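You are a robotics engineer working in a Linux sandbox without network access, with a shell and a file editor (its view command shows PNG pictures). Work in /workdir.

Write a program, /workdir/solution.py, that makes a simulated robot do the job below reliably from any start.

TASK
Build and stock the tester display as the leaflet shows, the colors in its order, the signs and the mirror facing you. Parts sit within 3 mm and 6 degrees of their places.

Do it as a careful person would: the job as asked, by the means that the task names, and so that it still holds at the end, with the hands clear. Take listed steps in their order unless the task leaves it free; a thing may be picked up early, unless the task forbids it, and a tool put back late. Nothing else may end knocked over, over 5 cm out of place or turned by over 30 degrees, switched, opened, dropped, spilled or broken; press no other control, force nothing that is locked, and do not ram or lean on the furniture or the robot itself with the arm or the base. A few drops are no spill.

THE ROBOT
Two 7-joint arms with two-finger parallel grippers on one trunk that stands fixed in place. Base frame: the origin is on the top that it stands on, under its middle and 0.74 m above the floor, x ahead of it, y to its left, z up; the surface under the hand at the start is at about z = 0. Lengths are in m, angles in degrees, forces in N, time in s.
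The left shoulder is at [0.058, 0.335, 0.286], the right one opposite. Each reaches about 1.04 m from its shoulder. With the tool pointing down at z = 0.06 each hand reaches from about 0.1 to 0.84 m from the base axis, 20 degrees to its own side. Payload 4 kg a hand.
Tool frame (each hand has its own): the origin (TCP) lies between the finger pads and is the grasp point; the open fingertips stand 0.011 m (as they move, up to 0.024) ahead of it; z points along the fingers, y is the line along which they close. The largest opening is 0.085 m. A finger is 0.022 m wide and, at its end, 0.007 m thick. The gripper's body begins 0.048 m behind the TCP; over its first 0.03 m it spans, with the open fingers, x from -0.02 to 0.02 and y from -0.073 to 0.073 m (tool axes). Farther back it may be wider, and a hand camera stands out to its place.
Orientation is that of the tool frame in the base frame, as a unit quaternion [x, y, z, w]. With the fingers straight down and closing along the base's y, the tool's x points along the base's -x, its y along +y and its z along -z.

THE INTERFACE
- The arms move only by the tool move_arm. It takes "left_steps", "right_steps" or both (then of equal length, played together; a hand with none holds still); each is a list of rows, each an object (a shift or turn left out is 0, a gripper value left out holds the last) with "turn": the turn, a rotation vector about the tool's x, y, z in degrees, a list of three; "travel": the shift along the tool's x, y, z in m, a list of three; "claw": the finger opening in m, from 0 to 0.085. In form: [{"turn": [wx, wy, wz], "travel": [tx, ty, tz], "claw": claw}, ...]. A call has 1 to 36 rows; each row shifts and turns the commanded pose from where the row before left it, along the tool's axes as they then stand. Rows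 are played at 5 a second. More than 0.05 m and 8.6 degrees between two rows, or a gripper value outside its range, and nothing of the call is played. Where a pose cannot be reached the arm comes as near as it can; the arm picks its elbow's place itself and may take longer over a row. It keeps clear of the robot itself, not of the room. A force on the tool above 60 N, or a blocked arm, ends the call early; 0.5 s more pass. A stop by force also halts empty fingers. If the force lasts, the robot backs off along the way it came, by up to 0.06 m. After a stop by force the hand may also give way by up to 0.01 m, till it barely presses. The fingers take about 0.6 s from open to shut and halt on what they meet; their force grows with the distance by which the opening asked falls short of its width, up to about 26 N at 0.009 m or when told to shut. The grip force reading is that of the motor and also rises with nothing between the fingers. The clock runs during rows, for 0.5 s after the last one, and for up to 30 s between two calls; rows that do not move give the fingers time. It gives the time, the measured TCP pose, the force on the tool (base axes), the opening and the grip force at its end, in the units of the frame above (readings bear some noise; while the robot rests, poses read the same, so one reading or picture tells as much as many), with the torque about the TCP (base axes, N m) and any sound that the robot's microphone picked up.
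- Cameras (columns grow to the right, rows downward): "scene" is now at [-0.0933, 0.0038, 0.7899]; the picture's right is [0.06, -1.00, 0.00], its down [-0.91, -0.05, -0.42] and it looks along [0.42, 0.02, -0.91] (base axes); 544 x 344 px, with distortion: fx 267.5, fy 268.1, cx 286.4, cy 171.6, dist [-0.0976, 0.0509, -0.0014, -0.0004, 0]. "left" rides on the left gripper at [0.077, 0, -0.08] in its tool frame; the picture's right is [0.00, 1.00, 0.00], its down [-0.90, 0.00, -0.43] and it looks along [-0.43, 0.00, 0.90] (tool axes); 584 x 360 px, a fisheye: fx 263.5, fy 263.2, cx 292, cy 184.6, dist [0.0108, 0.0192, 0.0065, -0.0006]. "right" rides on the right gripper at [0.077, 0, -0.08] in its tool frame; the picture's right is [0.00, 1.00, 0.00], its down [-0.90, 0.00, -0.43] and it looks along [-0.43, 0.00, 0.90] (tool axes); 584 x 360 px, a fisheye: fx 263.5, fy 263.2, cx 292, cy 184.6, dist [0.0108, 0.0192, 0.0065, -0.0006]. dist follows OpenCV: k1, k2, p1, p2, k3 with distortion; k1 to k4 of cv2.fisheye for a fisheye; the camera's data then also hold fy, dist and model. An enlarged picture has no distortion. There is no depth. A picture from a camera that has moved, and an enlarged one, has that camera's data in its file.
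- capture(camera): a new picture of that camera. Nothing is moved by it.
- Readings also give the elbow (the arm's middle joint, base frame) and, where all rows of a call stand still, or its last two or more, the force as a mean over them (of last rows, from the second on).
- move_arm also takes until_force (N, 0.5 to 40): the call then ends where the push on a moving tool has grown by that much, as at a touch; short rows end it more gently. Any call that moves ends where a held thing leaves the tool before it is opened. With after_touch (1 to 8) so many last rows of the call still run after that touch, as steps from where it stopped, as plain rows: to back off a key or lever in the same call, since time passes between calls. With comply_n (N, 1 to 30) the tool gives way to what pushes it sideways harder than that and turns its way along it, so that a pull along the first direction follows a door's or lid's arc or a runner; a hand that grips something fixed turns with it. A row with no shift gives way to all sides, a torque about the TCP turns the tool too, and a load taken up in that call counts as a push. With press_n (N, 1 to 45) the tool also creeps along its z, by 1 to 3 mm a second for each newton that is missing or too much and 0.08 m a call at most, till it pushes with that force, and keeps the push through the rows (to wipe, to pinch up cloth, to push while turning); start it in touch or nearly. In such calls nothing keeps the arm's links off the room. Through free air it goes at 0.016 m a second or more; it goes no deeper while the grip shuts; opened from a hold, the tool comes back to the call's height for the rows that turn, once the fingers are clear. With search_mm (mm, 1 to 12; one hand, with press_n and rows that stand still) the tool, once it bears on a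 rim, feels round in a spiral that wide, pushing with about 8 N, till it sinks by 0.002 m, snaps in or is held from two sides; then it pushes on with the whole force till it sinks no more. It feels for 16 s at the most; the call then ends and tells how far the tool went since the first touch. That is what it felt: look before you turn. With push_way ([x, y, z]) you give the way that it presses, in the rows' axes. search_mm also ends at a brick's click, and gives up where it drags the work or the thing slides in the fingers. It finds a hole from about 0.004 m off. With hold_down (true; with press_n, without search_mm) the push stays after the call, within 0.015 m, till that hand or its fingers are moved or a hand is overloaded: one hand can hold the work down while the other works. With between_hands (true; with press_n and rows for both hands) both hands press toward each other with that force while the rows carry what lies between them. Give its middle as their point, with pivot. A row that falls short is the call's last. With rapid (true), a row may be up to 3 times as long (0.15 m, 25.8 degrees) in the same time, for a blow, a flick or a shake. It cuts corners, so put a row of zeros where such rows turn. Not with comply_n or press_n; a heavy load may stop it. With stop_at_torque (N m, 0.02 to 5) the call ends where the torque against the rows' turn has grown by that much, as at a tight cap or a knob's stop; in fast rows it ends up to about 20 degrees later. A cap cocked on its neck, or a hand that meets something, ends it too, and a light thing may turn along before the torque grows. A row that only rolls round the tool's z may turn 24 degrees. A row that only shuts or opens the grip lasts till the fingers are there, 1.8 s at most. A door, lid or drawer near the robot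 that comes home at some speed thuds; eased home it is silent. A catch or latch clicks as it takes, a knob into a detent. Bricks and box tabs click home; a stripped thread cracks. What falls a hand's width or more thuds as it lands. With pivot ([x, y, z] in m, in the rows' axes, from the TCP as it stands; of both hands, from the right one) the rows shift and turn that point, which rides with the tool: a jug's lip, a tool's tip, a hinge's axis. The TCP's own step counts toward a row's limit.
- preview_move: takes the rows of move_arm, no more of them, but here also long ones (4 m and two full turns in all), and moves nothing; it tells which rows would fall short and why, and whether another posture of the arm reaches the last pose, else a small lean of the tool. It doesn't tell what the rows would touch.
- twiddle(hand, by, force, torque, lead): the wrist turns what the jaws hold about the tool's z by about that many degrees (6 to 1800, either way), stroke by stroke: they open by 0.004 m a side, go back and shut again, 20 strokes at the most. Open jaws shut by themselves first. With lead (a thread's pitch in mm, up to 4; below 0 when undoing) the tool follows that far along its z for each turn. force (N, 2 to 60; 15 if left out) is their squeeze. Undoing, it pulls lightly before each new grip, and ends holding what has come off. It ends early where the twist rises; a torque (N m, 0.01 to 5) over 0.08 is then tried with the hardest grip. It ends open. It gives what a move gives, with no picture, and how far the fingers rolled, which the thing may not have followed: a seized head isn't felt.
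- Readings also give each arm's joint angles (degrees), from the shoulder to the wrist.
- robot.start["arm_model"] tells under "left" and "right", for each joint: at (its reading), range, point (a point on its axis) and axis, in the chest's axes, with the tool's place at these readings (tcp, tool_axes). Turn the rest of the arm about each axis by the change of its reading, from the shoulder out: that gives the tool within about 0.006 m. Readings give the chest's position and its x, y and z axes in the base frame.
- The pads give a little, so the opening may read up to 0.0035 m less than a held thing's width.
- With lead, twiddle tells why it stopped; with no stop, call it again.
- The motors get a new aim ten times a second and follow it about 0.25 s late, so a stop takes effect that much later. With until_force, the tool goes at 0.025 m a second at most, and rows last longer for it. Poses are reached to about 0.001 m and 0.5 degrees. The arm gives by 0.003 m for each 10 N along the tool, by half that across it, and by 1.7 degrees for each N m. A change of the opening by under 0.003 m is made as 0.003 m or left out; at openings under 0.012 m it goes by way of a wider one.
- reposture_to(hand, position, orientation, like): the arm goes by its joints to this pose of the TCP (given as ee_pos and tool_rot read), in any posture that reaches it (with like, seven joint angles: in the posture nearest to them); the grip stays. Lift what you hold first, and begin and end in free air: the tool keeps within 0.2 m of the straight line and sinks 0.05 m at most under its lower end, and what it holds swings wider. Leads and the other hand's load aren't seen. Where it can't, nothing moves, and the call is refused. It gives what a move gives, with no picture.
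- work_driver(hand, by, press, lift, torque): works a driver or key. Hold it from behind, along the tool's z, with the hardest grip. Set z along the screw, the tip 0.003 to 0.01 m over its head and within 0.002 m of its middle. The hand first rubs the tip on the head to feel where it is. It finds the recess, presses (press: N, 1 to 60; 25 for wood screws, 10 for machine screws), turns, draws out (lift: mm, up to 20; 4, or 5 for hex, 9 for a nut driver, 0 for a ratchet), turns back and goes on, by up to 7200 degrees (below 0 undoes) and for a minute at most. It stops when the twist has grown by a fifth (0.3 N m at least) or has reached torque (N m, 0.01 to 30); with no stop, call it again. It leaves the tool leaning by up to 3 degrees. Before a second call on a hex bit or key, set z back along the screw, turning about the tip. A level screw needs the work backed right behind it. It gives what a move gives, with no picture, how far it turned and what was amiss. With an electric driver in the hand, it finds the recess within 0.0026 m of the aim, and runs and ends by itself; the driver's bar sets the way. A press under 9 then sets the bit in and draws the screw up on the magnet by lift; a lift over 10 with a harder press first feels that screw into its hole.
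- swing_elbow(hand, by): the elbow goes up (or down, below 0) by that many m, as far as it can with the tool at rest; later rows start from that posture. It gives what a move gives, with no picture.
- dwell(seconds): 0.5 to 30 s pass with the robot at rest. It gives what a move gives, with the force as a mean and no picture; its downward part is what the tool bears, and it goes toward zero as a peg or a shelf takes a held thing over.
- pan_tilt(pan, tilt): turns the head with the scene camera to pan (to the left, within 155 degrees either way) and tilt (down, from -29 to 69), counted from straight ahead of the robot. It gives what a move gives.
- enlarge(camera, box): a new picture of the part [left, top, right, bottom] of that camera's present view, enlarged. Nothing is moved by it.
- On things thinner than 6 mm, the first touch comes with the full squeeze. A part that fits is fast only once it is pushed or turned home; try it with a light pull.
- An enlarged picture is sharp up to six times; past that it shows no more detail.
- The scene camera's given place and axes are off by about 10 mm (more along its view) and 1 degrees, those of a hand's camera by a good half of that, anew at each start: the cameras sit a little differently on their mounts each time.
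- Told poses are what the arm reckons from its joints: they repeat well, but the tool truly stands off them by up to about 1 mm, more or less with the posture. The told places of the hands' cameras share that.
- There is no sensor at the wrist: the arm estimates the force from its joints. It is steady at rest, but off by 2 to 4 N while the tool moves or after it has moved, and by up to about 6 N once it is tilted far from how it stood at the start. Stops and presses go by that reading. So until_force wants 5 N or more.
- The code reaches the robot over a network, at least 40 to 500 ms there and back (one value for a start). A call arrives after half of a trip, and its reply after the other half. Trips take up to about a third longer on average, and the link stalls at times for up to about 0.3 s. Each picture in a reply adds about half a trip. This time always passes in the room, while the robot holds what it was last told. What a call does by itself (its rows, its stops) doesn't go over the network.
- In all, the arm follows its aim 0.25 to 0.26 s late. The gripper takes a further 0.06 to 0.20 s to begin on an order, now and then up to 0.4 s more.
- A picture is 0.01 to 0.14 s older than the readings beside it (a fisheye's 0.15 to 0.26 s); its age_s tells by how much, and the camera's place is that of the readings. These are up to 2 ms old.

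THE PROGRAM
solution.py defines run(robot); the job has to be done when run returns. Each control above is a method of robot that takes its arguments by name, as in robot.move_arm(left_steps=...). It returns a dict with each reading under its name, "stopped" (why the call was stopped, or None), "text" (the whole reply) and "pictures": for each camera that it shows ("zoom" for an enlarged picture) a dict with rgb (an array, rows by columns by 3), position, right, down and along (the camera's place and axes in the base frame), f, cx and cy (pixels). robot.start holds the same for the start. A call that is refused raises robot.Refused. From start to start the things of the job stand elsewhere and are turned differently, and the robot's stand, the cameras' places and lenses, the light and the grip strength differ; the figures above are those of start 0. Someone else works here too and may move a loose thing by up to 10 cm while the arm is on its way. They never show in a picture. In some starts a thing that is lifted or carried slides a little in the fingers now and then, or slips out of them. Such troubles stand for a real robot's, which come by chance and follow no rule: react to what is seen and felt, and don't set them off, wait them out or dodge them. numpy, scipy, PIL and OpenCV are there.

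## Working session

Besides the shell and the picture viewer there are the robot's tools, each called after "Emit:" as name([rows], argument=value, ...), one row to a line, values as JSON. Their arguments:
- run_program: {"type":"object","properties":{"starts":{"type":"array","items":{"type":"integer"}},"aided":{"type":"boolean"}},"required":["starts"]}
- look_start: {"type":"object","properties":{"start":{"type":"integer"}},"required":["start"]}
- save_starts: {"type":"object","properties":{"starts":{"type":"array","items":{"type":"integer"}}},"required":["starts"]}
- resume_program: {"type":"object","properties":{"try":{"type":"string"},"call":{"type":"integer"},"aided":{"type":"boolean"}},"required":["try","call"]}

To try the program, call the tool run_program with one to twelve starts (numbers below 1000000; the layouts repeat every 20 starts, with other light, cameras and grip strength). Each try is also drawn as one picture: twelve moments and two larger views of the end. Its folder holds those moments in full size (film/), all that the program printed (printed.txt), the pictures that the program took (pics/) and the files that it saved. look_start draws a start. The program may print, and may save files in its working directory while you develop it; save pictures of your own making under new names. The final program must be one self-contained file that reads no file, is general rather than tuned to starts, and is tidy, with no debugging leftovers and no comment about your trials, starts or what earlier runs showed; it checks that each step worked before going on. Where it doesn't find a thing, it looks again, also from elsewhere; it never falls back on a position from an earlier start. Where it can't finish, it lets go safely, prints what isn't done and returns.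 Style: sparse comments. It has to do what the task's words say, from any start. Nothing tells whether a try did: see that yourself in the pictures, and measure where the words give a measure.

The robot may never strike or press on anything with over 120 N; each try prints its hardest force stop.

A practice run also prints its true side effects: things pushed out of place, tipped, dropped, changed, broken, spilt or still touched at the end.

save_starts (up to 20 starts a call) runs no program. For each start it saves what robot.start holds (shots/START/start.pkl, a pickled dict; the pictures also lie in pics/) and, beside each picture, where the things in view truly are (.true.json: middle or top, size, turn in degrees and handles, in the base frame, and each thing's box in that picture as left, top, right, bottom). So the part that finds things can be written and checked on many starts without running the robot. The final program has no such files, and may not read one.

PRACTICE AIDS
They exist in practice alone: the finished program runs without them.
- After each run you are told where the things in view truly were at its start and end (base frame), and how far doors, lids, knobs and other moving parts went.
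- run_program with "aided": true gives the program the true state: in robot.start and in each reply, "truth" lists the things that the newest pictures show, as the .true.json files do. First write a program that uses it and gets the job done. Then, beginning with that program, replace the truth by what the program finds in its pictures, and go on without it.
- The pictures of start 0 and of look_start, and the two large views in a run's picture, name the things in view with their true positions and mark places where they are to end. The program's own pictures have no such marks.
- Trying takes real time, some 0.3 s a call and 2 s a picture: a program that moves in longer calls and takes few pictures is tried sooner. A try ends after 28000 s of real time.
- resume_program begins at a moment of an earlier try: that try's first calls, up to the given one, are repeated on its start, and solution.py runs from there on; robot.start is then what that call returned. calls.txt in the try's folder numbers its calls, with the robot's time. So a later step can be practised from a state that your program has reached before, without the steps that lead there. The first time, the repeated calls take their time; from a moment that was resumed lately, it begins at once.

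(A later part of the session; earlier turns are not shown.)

```bash
cd /workdir && ls -la . src tmp runs && cat src/a_geom.py
```

```text
.:
total 72
drwxr-xr-x  8 agent agent  4096 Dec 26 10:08 .
drwxr-xr-x 22 root  root   4096 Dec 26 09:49 ..
drwxr-xr-x  2 agent agent  4096 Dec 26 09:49 pics
drwxr-xr-x 10 agent agent  4096 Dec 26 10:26 runs
drwxr-xr-x 22 agent agent  4096 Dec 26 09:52 shots
-rw-r--r--  1 agent agent 35081 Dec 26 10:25 solution.py
drwxr-xr-x  2 agent agent  4096 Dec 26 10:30 src
drwxr-xr-x  3 agent agent  4096 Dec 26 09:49 start0
drwxr-xr-x  2 agent agent  4096 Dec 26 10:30 tmp

runs:
total 40
drwxr-xr-x 10 agent agent 4096 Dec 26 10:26 .
drwxr-xr-x  8 agent agent 4096 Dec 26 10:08 ..
drwxr-xr-x  3 agent agent 4096 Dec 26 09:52 002_start1
drwxr-xr-x  4 agent agent 4096 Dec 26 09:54 003_start0
drwxr-xr-x  4 agent agent 4096 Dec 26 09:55 004_start0
drwxr-xr-x  4 agent agent 4096 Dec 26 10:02 005_start0
drwxr-xr-x  4 agent agent 4096 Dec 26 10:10 006_start0
drwxr-xr-x  4 agent agent 4096 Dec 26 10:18 007_start0
drwxr-xr-x  4 agent agent 4096 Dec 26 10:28 008_start15
drwxr-xr-x  4 agent agent 4096 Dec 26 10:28 008_start2

src:
total 52
drwxr-xr-x 2 agent agent  4096 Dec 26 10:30 .
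drwxr-xr-x 8 agent agent  4096 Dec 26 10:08 ..
-rw-r--r-- 1 agent agent 15254 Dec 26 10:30 a_geom.py
-rw-r--r-- 1 agent agent  8171 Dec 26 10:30 b_parts.py
-rw-r--r-- 1 agent agent  7706 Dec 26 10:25 c_arm.py
-rw-r--r-- 1 agent agent  4095 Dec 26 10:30 c_look.py
-rw-r--r-- 1 agent agent  3417 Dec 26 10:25 d_job.py
-rw-r--r-- 1 agent agent   636 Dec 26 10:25 z_dev.py

tmp:
total 13700
drwxr-xr-x 2 agent agent    4096 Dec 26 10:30 .
drwxr-xr-x 8 agent agent    4096 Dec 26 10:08 ..
-rw-r--r-- 1 agent agent 2559801 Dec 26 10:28 a.png
-rw-r--r-- 1 agent agent   24170 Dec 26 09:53 all.txt
-rw-r--r-- 1 agent agent 2819530 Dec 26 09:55 b.png
-rw-r--r-- 1 agent agent     457 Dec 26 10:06 cams0.pkl
-rw-r--r-- 1 agent agent     491 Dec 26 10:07 cams0b.pkl
-rw-r--r-- 1 agent agent    4431 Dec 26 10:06 dims.py
-rw-r--r-- 1 agent agent    3714 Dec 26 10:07 dims2.py
-rw-r--r-- 1 agent agent     828 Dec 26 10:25 exp1.py
-rw-r--r-- 1 agent agent    1519 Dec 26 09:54 head.py
-rw-r--r-- 1 agent agent 3133575 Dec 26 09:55 leaf.png
-rw-r--r-- 1 agent agent     866 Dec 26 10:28 lg.py
-rw-r--r-- 1 agent agent    1473 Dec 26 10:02 lib.py
-rw-r--r-- 1 agent agent 2572819 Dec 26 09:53 m0.png
-rw-r--r-- 1 agent agent  511893 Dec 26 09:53 m18.png
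-rw-r--r-- 1 agent agent 2342024 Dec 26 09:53 m9.png
-rw-r--r-- 1 agent agent    1137 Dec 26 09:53 mont.py
-rw-r--r-- 1 agent agent    1428 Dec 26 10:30 t_find.py
"""Builds and stocks the tester display.

Parts are found by fitting their outlines to enlarged pictures. Each one is measured again
in the hand, set over its place, eased in under a force limit, and checked afterwards.
"""
import copy
import functools
import itertools

import cv2
import numpy as np
from scipy.ndimage import gaussian_filter1d, map_coordinates
from scipy.optimize import least_squares
from scipy.spatial.transform import Rotation

MM = 0.001
DEG = np.pi / 180
X, Y, Z = np.eye(3)


# ---------------------------------------------------------------- poses (4 x 4)

def frame(position=(0, 0, 0), rotation=None):
    pose = np.eye(4)
    pose[:3, 3] = position
    if rotation is not None:
        pose[:3, :3] = rotation
    return pose


def shift(x=0.0, y=0.0, z=0.0):
    return frame((x, y, z))


def turn(axis, degrees):
    return frame(rotation=Rotation.from_rotvec(np.multiply(axis, degrees * DEG)).as_matrix())


def nudge(six):
    return frame(six[:3], Rotation.from_rotvec(six[3:6]).as_matrix())


def offset_of(pose):
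    return np.r_[pose[:3, 3], Rotation.from_matrix(pose[:3, :3]).as_rotvec()]


def inv(pose):
    return frame(-pose[:3, :3].T @ pose[:3, 3], pose[:3, :3].T)


def carry(pose, points):
    return np.asarray(points) @ pose[:3, :3].T + pose[:3, 3]


def unit(v):
    return v / (np.linalg.norm(v, axis=-1, keepdims=True) + 1e-12)


def heading(pose):
    return np.arctan2(pose[1, 0], pose[0, 0]) / DEG


def lean(pose):
    return np.arccos(np.clip(pose[2, 2], -1, 1)) / DEG


def level(pose):
    return frame(pose[:3, 3]) @ turn(Z, heading(pose))


def corners(low, high):
    return np.array(list(itertools.product(*zip(low, high))), float)


# ---------------------------------------------------------------- shapes

def rectangle(x0, x1, y0, y1):
    return np.array([[x0, y0], [x1, y0], [x1, y1], [x0, y1]], float)


def circle(radius, x=0.0, y=0.0, sides=48):
    a = np.arange(sides) * 2 * np.pi / sides
    return np.c_[x + radius * np.cos(a), y + radius * np.sin(a)]


class Shape:
    """Convex solids, seen by their outline, and rims, seen as the border of a bright face."""

    def __init__(self, cue=None, spacing=2 * MM):
        self.cue, self.spacing = cue, spacing
        self.solids = []
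        self.boxes = []
        self.edges = np.zeros((0, 14))   # point, tangent, two face normals, rounding, is a rim

    def _edge(self, a, b, first, second, rounding, rim):
        count = max(1, int(np.linalg.norm(b - a) / self.spacing))
        points = a + np.outer((np.arange(count) + 0.5) / count, b - a)
        rest = np.tile(np.r_[unit(b - a), first, second, rounding, rim], (count, 1))
        self.edges = np.vstack([self.edges, np.c_[points, rest]])

    def prism(self, outline, low, high, pose=np.eye(4), rounding=0.0, drawn=True):
        """Adds a solid; outline, low and high are in mm."""
        outline, low, high, rounding = outline * MM, low * MM, high * MM, rounding * MM
        axis = pose[:3, 2]
        under, over = (carry(pose, np.c_[outline, np.full(len(outline), z)]) for z in (low, high))
        walls = unit(np.cross(np.roll(under, -1, 0) - under, axis))
        normals = np.vstack([walls, -axis, axis])
        anchors = np.vstack([under, under[0], over[0]])
        self.solids.append(np.c_[normals, (normals * anchors).sum(1)])
        both = np.vstack([under, over])
        self.boxes.append((both.min(0), both.max(0)))
        if drawn:
            before = np.roll(walls, 1, 0)
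            inset = rounding * (walls + before) / (1 + (walls * before).sum(1, keepdims=True))
            under, over = under - inset + rounding * axis, over - inset - rounding * axis
            for i in range(len(outline)):
                j = (i + 1) % len(outline)
                self._edge(under[i], under[j], walls[i], -axis, rounding, 0)
                self._edge(over[i], over[j], walls[i], axis, rounding, 0)
                self._edge(under[i], over[i], walls[i], before[i], rounding, 0)
        return self

    def box(self, x0, x1, y0, y1, z0, z1, **more):
        return self.prism(rectangle(x0, x1, y0, y1), z0, z1, **more)

    def rim(self, outline, z, hole=True, pose=np.eye(4)):
        points = carry(pose, np.c_[outline, np.full(len(outline), z)] * MM)
        axis = pose[:3, 2]
        for a, b in zip(points, np.roll(points, -1, 0)):
            outward = unit(np.cross(b - a, axis))
            self._edge(a, b, axis, -outward if hole else outward, 0, 1)
        return self

    def above(self, z):
        """The same shape, seen only from this height up."""
        upper = copy.copy(self)
        upper.edges = self.edges[self.edges[:, 2] >= z]
        return upper

    @property
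    def hull(self):
        return np.vstack([corners(*box) for box in self.boxes])

    def skin(self):
        """Points all over the boxes around the solids."""
        clouds = []
        for low, high in self.boxes:
            lines = [np.linspace(a, b, int((b - a) / (9 * MM)) + 2) for a, b in zip(low, high)]
            grid = np.array(list(itertools.product(*lines)))
            clouds.append(grid[((grid == low) | (grid == high)).any(1)])
        return np.vstack(clouds)

    def gap_to(self, points):
        return min(np.maximum(low - points, points - high).max(1).min(initial=1.0)
                   for low, high in self.boxes)

    def crossed(self, eye, points, reach):
        """Which rays from eye through points meet a solid before reach times their length."""
        rays = points - eye
        hit = np.zeros(len(points), bool)
        for planes in self.solids:
            slope = rays @ planes[:, :3].T
            slope[np.abs(slope) < 1e-12] = 1e-12
            t = (planes[:, 3] - planes[:, :3] @ eye) / slope
            enter = np.where(slope < 0, t, 0).max(1)
            leave = np.where(slope > 0, t, np.inf).min(1)
            hit |= (enter < leave) & (enter < reach)
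        return hit

    def seen_from(self, eye):
        """Visible edge points with their tangents and the way out of the part."""
        e = self.edges
        rim = e[:, 13] > 0
        sight = unit(eye - e[:, :3])
        first, second = (e[:, 6:9] * sight).sum(1), (e[:, 9:12] * sight).sum(1)
        keep = np.where(rim, first > 0.15, first * second < 0)
        e, rim, sight = e[keep], rim[keep], sight[keep]
        out = unit(np.cross(e[:, 3:6], sight))
        away = np.where(rim[:, None], e[:, 9:12], e[:, 6:9] + e[:, 9:12])
        out *= np.sign((out * away).sum(1))[:, None]
        points = e[:, :3] + out * e[:, 12:13]
        hidden = np.where(rim, self.crossed(eye, points, 0.995),
                          self.crossed(eye, points + out * 0.6 * MM, np.inf))
        return points[~hidden], e[~hidden, 3:6], out[~hidden]


# ---------------------------------------------------------------- pictures

class Picture:
    """One picture; told is the camera's pose as given, pose the corrected one."""

    def __init__(self, data, correction=np.eye(4), balance=1.0, blockers=()):
        self.data = data
        self.rgb = (data['rgb'] * balance).astype(np.float32)
        axes = np.c_[data['right'], data['down'], data['along']]
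        self.told = frame(data['position'], Rotation.from_matrix(axes).as_matrix())
        self.pose = self.told @ correction
        self.blockers = list(blockers)
        self._cues = {}

    def cue(self, rule):
        if rule not in self._cues:
            self._cues[rule] = rule(self.rgb).astype(np.float32)
        return self._cues[rule]

    def image_of(self, points):
        """Pixels of points given in the camera's frame."""
        d = self.data
        x, y, z = np.moveaxis(points, -1, 0)
        if d.get('model') == 'fisheye':
            r = np.hypot(x, y) + 1e-12
            angle = np.arctan2(r, z)
            scale = angle * np.polyval([*d['dist'][::-1], 1], np.minimum(angle, 1.6) ** 2) / r
            a, b = x * scale, y * scale
        else:
            z = np.maximum(z, 1e-4)
            a, b = x / z, y / z
            if d.get('model') == 'radial':
                k1, k2, p1, p2, k3 = d['dist']
                r2 = a * a + b * b
                scale = np.polyval([k3, k2, k1, 1], r2)
                a, b = (a * scale + 2 * p1 * a * b + p2 * (r2 + 2 * a * a),
                        b * scale + 2 * p2 * a * b + p1 * (r2 + 2 * b * b))
        return np.stack([d['f'] * a + d['cx'], d.get('fy', d['f']) * b + d['cy']], -1)

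    def pixels(self, points):
        return self.image_of(carry(inv(self.pose), points))

    def inside(self, pixels, margin=0):
        height, width = self.rgb.shape[:2]
        return ((pixels >= margin) & (pixels <= (width - 1 - margin, height - 1 - margin))).all(-1)

    def sample(self, image, pixels, order=1):
        return map_coordinates(image, [pixels[..., 1], pixels[..., 0]], order=order, mode='nearest')

    def outline(self, shape, seen_as, blockers=()):
        """Edge points of a shape posed as seen_as in the camera, their pixels and normals."""
        eye = inv(seen_as)[:3, 3]
        points, tangents, out = shape.seen_from(eye)
        in_camera = carry(seen_as, points)
        keep = in_camera[:, 2] > 0.01
        for other, pose in [*self.blockers, *blockers]:
            to_other = inv(pose) @ self.pose
            keep &= ~other.crossed(to_other[:3, 3], carry(to_other, in_camera), 0.995)
        points, tangents, out = points[keep], tangents[keep], out[keep]
        at, ahead, beside = (self.image_of(carry(seen_as, points + d * 1e-4))
                             for d in (0, tangents, out))
        along = unit(ahead - at)
        normals = np.c_[-along[:, 1], along[:, 0]]
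        normals *= np.sign((normals * (beside - at)).sum(1))[:, None]
        clear = np.linalg.norm(ahead - at, axis=1) > 0.2 * np.linalg.norm(beside - at, axis=1)
        return points[clear], at[clear], normals[clear]

    def find_edges(self, shape, seen_as, reach, blockers=()):
        """For each edge point, the clearest fall of the shape's cue within reach pixels."""
        points, at, normals = self.outline(shape, seen_as, blockers)
        keep = self.inside(at, 5)
        points, at, normals = points[keep], at[keep], normals[keep]
        if not len(points):
            return points, at, normals, np.zeros(0)
        steps = np.arange(-reach - 3, reach + 3.01, 0.5)
        line = at[:, None] + steps[None, :, None] * normals[:, None]
        along = np.c_[-normals[:, 1], normals[:, 0]][:, None]
        cue = self.cue(shape.cue)
        profile = np.mean([self.sample(cue, line + k * along) for k in (-2, -1, 0, 1, 2)], 0)
        fall = -2 * gaussian_filter1d(profile, 1.8, axis=1, order=1, mode='nearest')
        middle = fall[:, 1:-1]
        peak = (middle >= fall[:, :-2]) & (middle > fall[:, 2:]) & (np.abs(steps[1:-1]) <= reach)
        merit = np.where(peak, middle * np.exp(-0.5 * (steps[1:-1] / reach) ** 2), 0)
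        best = merit.argmax(1) + 1
        rows = np.arange(len(points))
        left, top, right = (fall[rows, best + k] for k in (-1, 0, 1))
        fine = np.clip((left - right) / np.minimum(left - 2 * top + right, -1e-9) / 2, -0.5, 0.5)
        found = at + (steps[best] + 0.5 * fine)[:, None] * normals
        return points, found, normals, np.where(merit.max(1) > 0, top, 0)


# ---------------------------------------------------------------- fitting

EDGE_FLOOR = 1.5


def fit(terms, spread, reaches=(12, 6, 3, 2), blockers=()):
    """Finds the parameters that lay shapes on their edges in the pictures.

    A term is (picture, shape, parameters -> the shape's pose in that camera); spread is how far
    each parameter is expected to lie from zero. Gives them and each term's share of edges met.
    """
    spread = np.asarray(spread, float)
    x = np.zeros(len(spread))
    shares = [0.0] * len(terms)
    for reach in reaches:
        matches = [picture.find_edges(shape, posed(x), reach, blockers) for picture, shape, posed in terms]

        def misses(values):
            return [((picture.image_of(carry(posed(values), points)) - found) * normals).sum(1)
                    for (picture, _, posed), (points, found, normals, _) in zip(terms, matches)]

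        strength = np.concatenate([m[3] for m in matches])
        trust = np.clip(strength / EDGE_FLOOR - 0.7, 0, 1)
        miss = np.concatenate(misses(x))
        slopes = np.stack([(np.concatenate(misses(x + step)) - miss) / 1e-3
                           for step in np.diag(spread * 1e-3)], 1)
        step = np.zeros(len(x))
        for width in np.geomspace(reach, max(reach / 6, 0.5), 6):
            weight = 0.5 * trust / (1 + ((miss + slopes @ step) / width) ** 2) ** 2
            normal = slopes.T @ (slopes * weight[:, None]) + np.eye(len(x))
            step = -np.linalg.solve(normal, slopes.T @ (weight * miss) + x / spread)
        x = x + step * spread
        shares = [float(np.mean((np.abs(r) < 1.2) & (m[3] > EDGE_FLOOR))) if len(r) > 8 else 0.0
                  for r, m in zip(misses(x), matches)]
    return x, shares


def patch(span, step):
    """Level offsets that cover a square."""
    line = np.arange(-span, span + step / 2, step)
    return np.array([(dx, dy, 0) for dx in line for dy in line])


def spun(pose, angles):
    return [frame(pose[:3, 3]) @ turn(Z, a) @ frame(rotation=pose[:3, :3]) for a in angles]


def sweep(picture, shape, poses, offsets, step, blockers=(), allowed=None, crop=False):
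    """The pose, moved by one of the offsets, that best suits the picture, and a score up to 1."""
    to_camera = inv(picture.pose)
    middle = carry(to_camera @ poses[0], shape.hull.mean(0))
    blur = max(1.0, 0.6 * step * picture.data['f'] / max(middle[2], 0.05))
    rise_y, rise_x = np.gradient(cv2.GaussianBlur(picture.cue(shape.cue), (0, 0), blur) * blur)

    def scores(points, normals, offsets):
        at = picture.pixels(points + offsets[:, None])
        inside = picture.inside(at)
        col, row = np.moveaxis(np.rint(at * inside[..., None]).astype(int), -1, 0)
        gx, gy = rise_x[row, col], rise_y[row, col]
        size = np.hypot(gx, gy) + 1e-6
        agreement = np.maximum(-(gx * normals[:, 0] + gy * normals[:, 1]) / size, 0)
        return (inside * agreement ** 4 * size / (size + EDGE_FLOOR)).mean(1)

    best = (0.0, poses[0])
    for pose in poses:
        left = offsets if allowed is None else offsets[allowed(pose, offsets)]
        cells = np.rint(left / 0.1).astype(int)
        for cell in np.unique(cells, axis=0):
            tried = left[(cells == cell).all(1)]
            there = frame(tried.mean(0)) @ pose
            points, at, normals = picture.outline(shape, to_camera @ there, blockers)
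            if crop:
                points, normals = points[picture.inside(at)], normals[picture.inside(at)]
            if len(points) < 12:
                continue
            for count, kept in ((32, 60), (160, 1)):
                some = np.linspace(0, len(points) - 1, min(len(points), count)).astype(int)
                score = scores(carry(pose, points[some]), normals[some], tried)
                tried = tried[np.argsort(-score)[:kept]]
            if score.max() > best[0]:
                best = (float(score.max()), frame(tried[0]) @ pose)
    return best[1], best[0]
```

```bash
cd /workdir && cat src/b_parts.py src/c_arm.py
```

```text
# ---------------------------------------------------------------- colours

def bright(rgb):
    return rgb.mean(2)


def dark(rgb):
    return -16 * np.sqrt(rgb.mean(2) + 4)


def warm(rgb):
    return rgb[..., 0] - rgb[..., 2]


def magenta(rgb):
    return rgb[..., 0] / 2 + rgb[..., 2] / 2 - rgb[..., 1]


def palest(rgb):
    return rgb.min(2)


def tint(hue):
    """A cue that is high on this hue and low on grey and on wood."""
    def way(h):
        return unit(np.cos((h - np.array([0, 120, 240])) * DEG))
    weights = unit(way(hue) - 0.6 * max(0, way(hue) @ way(WOOD_HUE)) * way(WOOD_HUE))
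    return lambda rgb: rgb @ weights


def hsv(rgb):
    return cv2.cvtColor(np.float32(rgb) / 255, cv2.COLOR_RGB2HSV)


def hue_gap(a, b):
    return np.abs((np.subtract(a, b) + 180) % 360 - 180)


def coloured(hue, leeway, least, most=1.0):
    def mask(rgb):
        h, s, v = np.moveaxis(hsv(cv2.blur(rgb, (3, 3))), -1, 0)
        return (hue_gap(h, hue) < leeway) & (s > least) & (s <= most) & (v > 0.1)
    return mask


def whitish(rgb):
    _, s, v = np.moveaxis(hsv(cv2.blur(rgb, (3, 3))), -1, 0)
    return (s < 0.15) & (v > 0.6 * np.percentile(v, 90))


def blackish(rgb):
    v = cv2.blur(rgb, (3, 3)).max(2)
    return v < 0.45 * np.percentile(v, 95)


def white_balance(rgb):
    pixels = rgb.reshape(-1, 3).astype(float) + 1
    pixels = pixels[(np.ptp(pixels, axis=1) < 0.3 * pixels.max(1)) & (pixels.max(1) < 250)]
    grey = np.median(pixels[pixels.sum(1) >= np.percentile(pixels.sum(1), 60)], 0)
    return grey.mean() / grey


# ---------------------------------------------------------------- the kit
# Each part's frame has its origin under its middle and, in the display, the plinth's axes:
# x to the back, y to the left, z up. Shapes are in mm.

WOOD_HUE, PANEL_HUE = 35, 328
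TRAY_FLOOR = 4 * MM
TESTER_WELLS = (74, 38, -38, -74)
POT_WELLS = (60, 0, -60)
STEP_X, SIDE_Y = 29, 105

PLINTH = Shape(warm, 4 * MM).box(-80, 80, -130, 130, 0, 22).box(60, 78, -91, 91, 10, 48)
SLOTS = (Shape(bright).box(60, 78, -91, 91, 10, 47.5, drawn=False)
         .rim(rectangle(-40.5, 40.5, SIDE_Y - 3.5, SIDE_Y + 3.5), 22)
         .rim(rectangle(-40.5, 40.5, -SIDE_Y - 3.5, -SIDE_Y + 3.5), 22)
         .rim(rectangle(-70.4, -65.6, -35.5, 35.5), 22)
         .rim(rectangle(66.5, 71.5, -80.3, 80.3), 48))


def grip_at(x, y, z, yaw=0, tip=0, roll=0):
    """A hand's pose on a part. At yaw 0 it closes along y, with the camera toward -x;
    tip leans it away from the camera's side."""
    return shift(x * MM, y * MM, z * MM) @ turn(Z, yaw) @ turn(X, roll) @ turn(Y, tip + 180)


class Part:
    """A part, its seat in the plinth's frame, and where it was last seen."""

    hand = 'right'
    headings = range(-30, 31, 3)   # how it may be turned as it waits
    spins = (0,)          # turns about its z that leave it the same
    play = 0.5 * MM       # clearance on each side in its seat
    slack = (4, 0.3, 4, 0.3, 4, 0.3)   # how it may lie in the fingers, mm and degrees
    sunk = 0.0            # how deep it stands in its holder on the tray
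    marks = np.zeros((0, 3))   # points on it that have its colour, by mask
    extra = ()            # further shapes that mark it
    mask = None

    def __init__(self, name, x, y, z):
        self.name = name
        self.seat = shift(x * MM, y * MM, z * MM)
        self.pose = None
        self.fitted = None

    @property
    def shapes(self):
        return (self.shape, *self.extra)


class Side(Part):
    hand = 'left'
    sunk = 15 * MM
    width, room, depth = 6 * MM, 24 * MM, 14 * MM
    feet = corners((-40, 0, 0), (40, 0, 0))[::4] * MM
    mask = staticmethod(coloured(PANEL_HUE, 16, 0.3, 0.75))
    marks = np.array([(15, 0, 40), (45, 0, 40), (28, 0, 65), (-29, 0, 30), (-48, 0, 25)]) * MM
    shape = (Shape(magenta, 1.5 * MM)
             .box(-56, 4, -3, 3, 14, 32, rounding=0.4).box(1, 56, -3, 3, 14, 72, rounding=0.4)
             .box(-40, -18, -3, 3, 27, 44, rounding=1).box(18, 40, -3, 3, 67, 84, rounding=1)
             .box(-40, 40, -3, 3, 0, 17, rounding=0.5))

    def grips(self):
        return [grip_at(20, 0, 66, 0, tip) for tip in (0, 10, 20, 30)]


class Tier(Part):
    hand = 'left'
    headings = range(-120, -59, 2)
    spins = (0, 180)
    play = 0.8 * MM
    width, room, depth = 52 * MM, 14 * MM, 12 * MM
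    slack = (4, 0.5, 3, 0.7, 4, 0.3)
    feet = corners((0, -SIDE_Y, 0), (0, SIDE_Y, 0))[:4:2] * MM
    mask = staticmethod(whitish)
    marks = np.array([(x, y, 16) for x in (-21, 21) for y in (-92, -30, 30, 92)]) * MM

    def __init__(self, name, x, z, wells):
        super().__init__(name, x, 0, z)
        self.shape = Shape(bright, 1.5 * MM).box(-26, 26, -118, 118, 0, 15.9, drawn=False)
        self.shape.rim(rectangle(-25.9, 25.9, -117.9, 117.9), 16, hole=False)
        for outline in [rectangle(-11.8, 11.8, y - 3.8, y + 3.8) for y in (-SIDE_Y, SIDE_Y)] + wells:
            self.shape.rim(outline, 16)

    def grips(self):
        return [grip_at(0, 0, 24, 90, tip) for tip in (0, 10, 20)]


class Mirror(Part):
    sunk = 22 * MM
    width, room, depth = 48 * MM, 20 * MM, 12 * MM
    slack = (3, 0.4, 3, 4, 4, 3)
    feet = corners((0, -5, 0), (0, 5, 0))[:4:2] * MM
    shape = (Shape(dark, 1 * MM).prism(circle(24), -4, 4, shift(z=54 * MM) @ turn(Y, 90), 0.3)
             .box(-5, 5, -5, 5, 0, 32, rounding=0.3))

    def grips(self):
        return [shift(z=54 * MM) @ grip_at(0, 0, 0, roll=roll) @ shift(z=-6 * MM)
                for roll in (0, -15, 15, -25, 25)]


class Round(Part):
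    headings = (0,)
    spins = tuple(range(0, 360, 15))
    feet = np.zeros((1, 3))

    def paint(self, hue):
        self.hue = hue
        self.mask = coloured(hue, 12, 0.45)
        self.shape = Shape(tint(hue), 1 * MM).prism(circle(self.width / 2 / MM, sides=64), 0,
                                                    self.height, rounding=self.rounding)


class Tester(Round):
    sunk = 14 * MM
    width, room, depth = 20 * MM, 20 * MM, 12 * MM
    height, rounding = 78, 1.2
    slack = (4, 0.3, 4, 0.4, 4, 0.01)
    marks = np.array([(0, 0, 58), (0, 0, 68), (0, 0, 76)]) * MM

    def grips(self):
        return [shift(z=66 * MM) @ grip_at(0, 0, 0, -90, tip) @ shift(z=-10 * MM) for tip in (0, 10, 18, 25)]


class Pot(Round):
    play = 0.6 * MM
    width, room, depth = 40 * MM, 22 * MM, 10 * MM
    height, rounding = 32, 1.6
    slack = (4, 0.3, 4, 0.7, 4, 0.01)
    marks = np.c_[circle(15.5, sides=6), np.full(6, 32)] * MM
    extra = (Shape(palest, 1 * MM).rim(circle(11), 32, hole=False),)

    def grips(self):
        return [shift(z=24 * MM) @ grip_at(0, 0, 0, 0, tip) @ shift(z=-14 * MM) for tip in (0, 5)]


class SmallSign(Part):
    sunk = 12 * MM
    width, room, depth = 70 * MM, 14 * MM, 14 * MM
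    slack = (3, 0.4, 3, 1, 4, 3)
    feet = corners((0, -35, 0), (0, 35, 0))[:4:2] * MM
    shape = Shape(dark, 1 * MM).box(-2, 2, -35, 35, 0, 42, rounding=0.5)

    def grips(self):
        return [shift(z=32 * MM) @ grip_at(0, 0, 0, 0, tip) @ shift(x=3 * MM, z=-6 * MM)
                for tip in (-8, 0)]


class Header(Part):
    sunk = 48 * MM
    width, room, depth = 4 * MM, 20 * MM, 40 * MM
    feet = corners((0, -80, 0), (0, 80, 0))[:4:2] * MM
    mask = staticmethod(coloured(PANEL_HUE, 22, 0.15))
    marks = np.array([(0, y, z) for y in (-60, 0, 60) for z in (65, 95)]) * MM
    shape = Shape(magenta, 2 * MM).box(-2, 2, -80, 80, 0, 210, rounding=0.4)

    def grips(self):
        return [grip_at(0, 20, 196, -90)]


def kit():
    """The parts in the leaflet's order."""
    tester_wells = [circle(10.55, 0, y) for y in TESTER_WELLS] + [rectangle(-5.5, 5.5, -5.5, 5.5)]
    return [Side('left side', 0, SIDE_Y, 8), Side('right side', 0, -SIDE_Y, 8),
            Tier('pot tier', -STEP_X, 40, [circle(20.6, 0, y) for y in POT_WELLS]),
            Tier('tester tier', STEP_X, 80, tester_wells),
            Mirror('mirror', STEP_X, 0, 84),
            *[Tester(f'tester {i + 1}', STEP_X, y, 84) for i, y in enumerate(TESTER_WELLS)][::-1],
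            *[Pot(f'pot {i + 1}', -STEP_X, y, 46) for i, y in enumerate(POT_WELLS)],
            SmallSign('small sign', -68, 0, 8), Header('header sign', 69, 0, 8)]


# ---------------------------------------------------------------- the robot

class Trouble(Exception):
    """A step didn't work."""


class Dropped(Trouble):
    """What was held has left the fingers."""


def fingertip(opening):
    """How far the fingertips stand ahead of the TCP."""
    swing = np.arcsin(opening / 0.1143 - 0.103)
    return 0.024 + 0.05715 * (np.cos(swing) - np.cos(0.103))


@functools.lru_cache(maxsize=None)
def gripper(opening_mm):
    half, tip = opening_mm / 2, fingertip(opening_mm * MM) / MM
    hand = Shape()
    for inner, outer, depth, z0, z1 in ((half, half + 8, 11.5, tip - 38, tip),
                                        (half + 6, half + 14, 11.5, tip - 38, tip - 10),
                                        (max(half - 6, 0), half + 32, 19, -48, tip - 38)):
        hand.box(-depth, depth, inner, outer, z0, z1, drawn=False)
        hand.box(-depth, depth, -outer, -inner, z0, z1, drawn=False)
    span = 64 + opening_mm * 9 / 85
    return hand.box(-20, 20, -span, span, -90, -48, drawn=False)


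WRIST = (Shape().box(-38, 38, -42, 42, -150, -78, drawn=False)
         .box(-46, 46, -46, 46, -350, -140, drawn=False)
         .box(0, 100, -22, 22, -125, -66, drawn=False)
         .box(0, 85, -50, 50, -200, -140, drawn=False))
WRIST_BACK = 0.31
ARM_SPAN = (0.256, 0.72)
SHOULDER = np.array([0.058, 0.335, 0.286])
AIM_STEP = np.r_[[1 * MM] * 3, [0.5 * DEG] * 3]   # the arm's aim moves by whole such steps


def between(start, end, share):
    twist = Rotation.from_matrix(start[:3, :3].T @ end[:3, :3]).as_rotvec()
    return frame(start[:3, 3] + share * (end[:3, 3] - start[:3, 3]),
                 start[:3, :3] @ Rotation.from_rotvec(share * twist).as_matrix())


def trace(poses, pace, twist=8.0):
    """Poses along straight lines through the given ones, pace and twist apart at most."""
    path = [poses[0]]
    for start, end in zip(poses, poses[1:]):
        step = offset_of(inv(start) @ end)
        count = int(np.ceil(max(np.linalg.norm(step[:3]) / pace,
                                np.linalg.norm(step[3:]) / DEG / twist, 1e-6)))
        path += [between(start, end, (i + 1) / count) for i in range(count)]
    return path


def as_rows(path):
    steps = [offset_of(inv(a) @ b) for a, b in zip(path, path[1:])]
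    return [{'travel': s[:3].tolist(), 'turn': (s[3:] / DEG).tolist()} for s in steps]


class Link:
    """The robot and its latest readings."""

    def __init__(self, robot):
        self.robot, self.now = robot, dict(robot.start)

    def call(self, control, **arguments):
        try:
            reply = getattr(self.robot, control)(**arguments)
        except self.robot.Refused as refusal:
            raise Trouble(f'{control} was refused: {refusal}') from None
        self.now.update(reply)
        return reply


class Camera:
    def __init__(self, link, name):
        self.link, self.name = link, name
        self.lens = link.robot.start['pictures'][name]
        self.balance = white_balance(self.lens['rgb'])
        self.correction = np.eye(4)

    def told_pose(self):
        return Picture(self.lens).told

    def in_the_way(self, told):
        return []

    def picture(self, data):
        picture = Picture(data, self.correction, self.balance)
        picture.blockers = self.in_the_way(picture.told)
        return picture

    def capture(self):
        return self.picture(self.link.call('capture', camera=self.name)['pictures'][self.name])

    def look(self, points, margin=4 * MM):
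        """An enlarged picture of these points."""
        wide = Picture(self.lens)
        wide.pose = self.told_pose() @ self.correction
        around = (np.asarray(points)[:, None] + margin * np.vstack([np.eye(3), -np.eye(3)]))
        at = wide.pixels(around.reshape(-1, 3))
        size = np.array(wide.rgb.shape[1::-1]) - 1
        low, high = np.clip(at.min(0), 0, size), np.clip(at.max(0), 0, size)
        half = np.maximum((high - low) / 2, size / 12)
        middle = np.clip((low + high) / 2, half, size - half)
        box = np.rint(np.r_[middle - half, middle + half]).astype(int).tolist()
        return self.picture(self.link.call('enlarge', camera=self.name, box=box)['pictures']['zoom'])


class Hand(Camera):
    def __init__(self, link, name):
        super().__init__(link, name)
        self.side = 1 if name == 'left' else -1
        self.mounts = [inv(self.pose) @ Picture(self.lens).told]
        self.held = None        # the part in the fingers
        self.hold = None        # its pose in the tool's frame

    def reading(self, what):
        return np.array(self.link.now[f'{self.name}_{what}'])

    @property
    def pose(self):
        return frame(self.reading('ee_pos'), Rotation.from_quat(self.reading('tool_rot')).as_matrix())

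    @property
    def opening(self):
        return float(np.clip(self.reading('grip_width'), 0, 0.085))

    @property
    def mount(self):
        first = self.mounts[0]
        return first @ nudge(np.median([offset_of(inv(first) @ m) for m in self.mounts], 0))

    def told_pose(self):
        return self.pose @ self.mount

    def picture(self, data):
        self.mounts.append(inv(self.pose) @ Picture(data).told)
        return super().picture(data)

    def tool_at(self, picture):
        return picture.told @ inv(self.mount)

    def in_the_way(self, told):
        return [(gripper(round(self.opening / MM)), told @ inv(self.mount))]

    def spans(self, pose):
        wrist = pose[:3, 3] - WRIST_BACK * pose[:3, 2]
        return ARM_SPAN[0] < np.linalg.norm(wrist - SHOULDER * (1, self.side, 1)) < ARM_SPAN[1]

    def reaches(self, *poses):
        rows = as_rows(trace([self.pose, *poses], 0.15, 30))
        if len(rows) > 36:
            return False
        reply = self.link.call('preview_move', **{f'{self.name}_steps': rows})
        return 'fall short' not in reply['text']

    def play(self, rows, **options):
        """Plays rows; gives why they were stopped, if they were."""
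        for first in range(0, len(rows), 36):
            reply = self.link.call('move_arm', **{f'{self.name}_steps': rows[first:first + 36]}, **options)
            if self.held and self.opening < self.held.width - 3.5 * MM:
                raise Dropped(f'the {self.held.name} left the fingers')
            if reply['stopped']:
                return reply['stopped']
        return None

    def move(self, *poses, pace=None, claw=None, **options):
        pace = pace or (0.025 if self.held else 0.045)
        rows = as_rows(trace([self.pose, *poses], pace, 6 if self.held else 8)) + [{}, {}]
        if claw is not None:
            rows[0]['claw'] = claw
        return self.play(rows, **options)

    def go(self, *poses, **options):
        """Moves through free air and makes sure that it arrived."""
        for _ in range(3):
            stopped = self.move(*poses, **options)
            miss = offset_of(inv(self.pose) @ poses[-1])
            off = np.linalg.norm(miss[:3]), np.linalg.norm(miss[3:])
            if stopped or off[0] > 0.01 or off[1] > 3 * DEG:
                break
            if off[0] < 1.8 * MM and off[1] < 1 * DEG:
                return
            poses = poses[-1:]
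        raise Trouble(f'the {self.name} hand fell short ({stopped or "out of reach"})')

    def step(self, steps, **options):
        """Moves by whole aim steps along and about the base's axes."""
        delta, pose = np.multiply(steps, AIM_STEP), self.pose
        goal = frame(pose[:3, 3]) @ nudge(delta) @ frame(rotation=pose[:3, :3])
        return self.play(as_rows(trace([pose, goal], 2 * MM, 2)) + [{}], **options)

    def claw(self, opening):
        self.play([{'claw': float(np.clip(opening, 0, 0.085))}, {}, {}])
```

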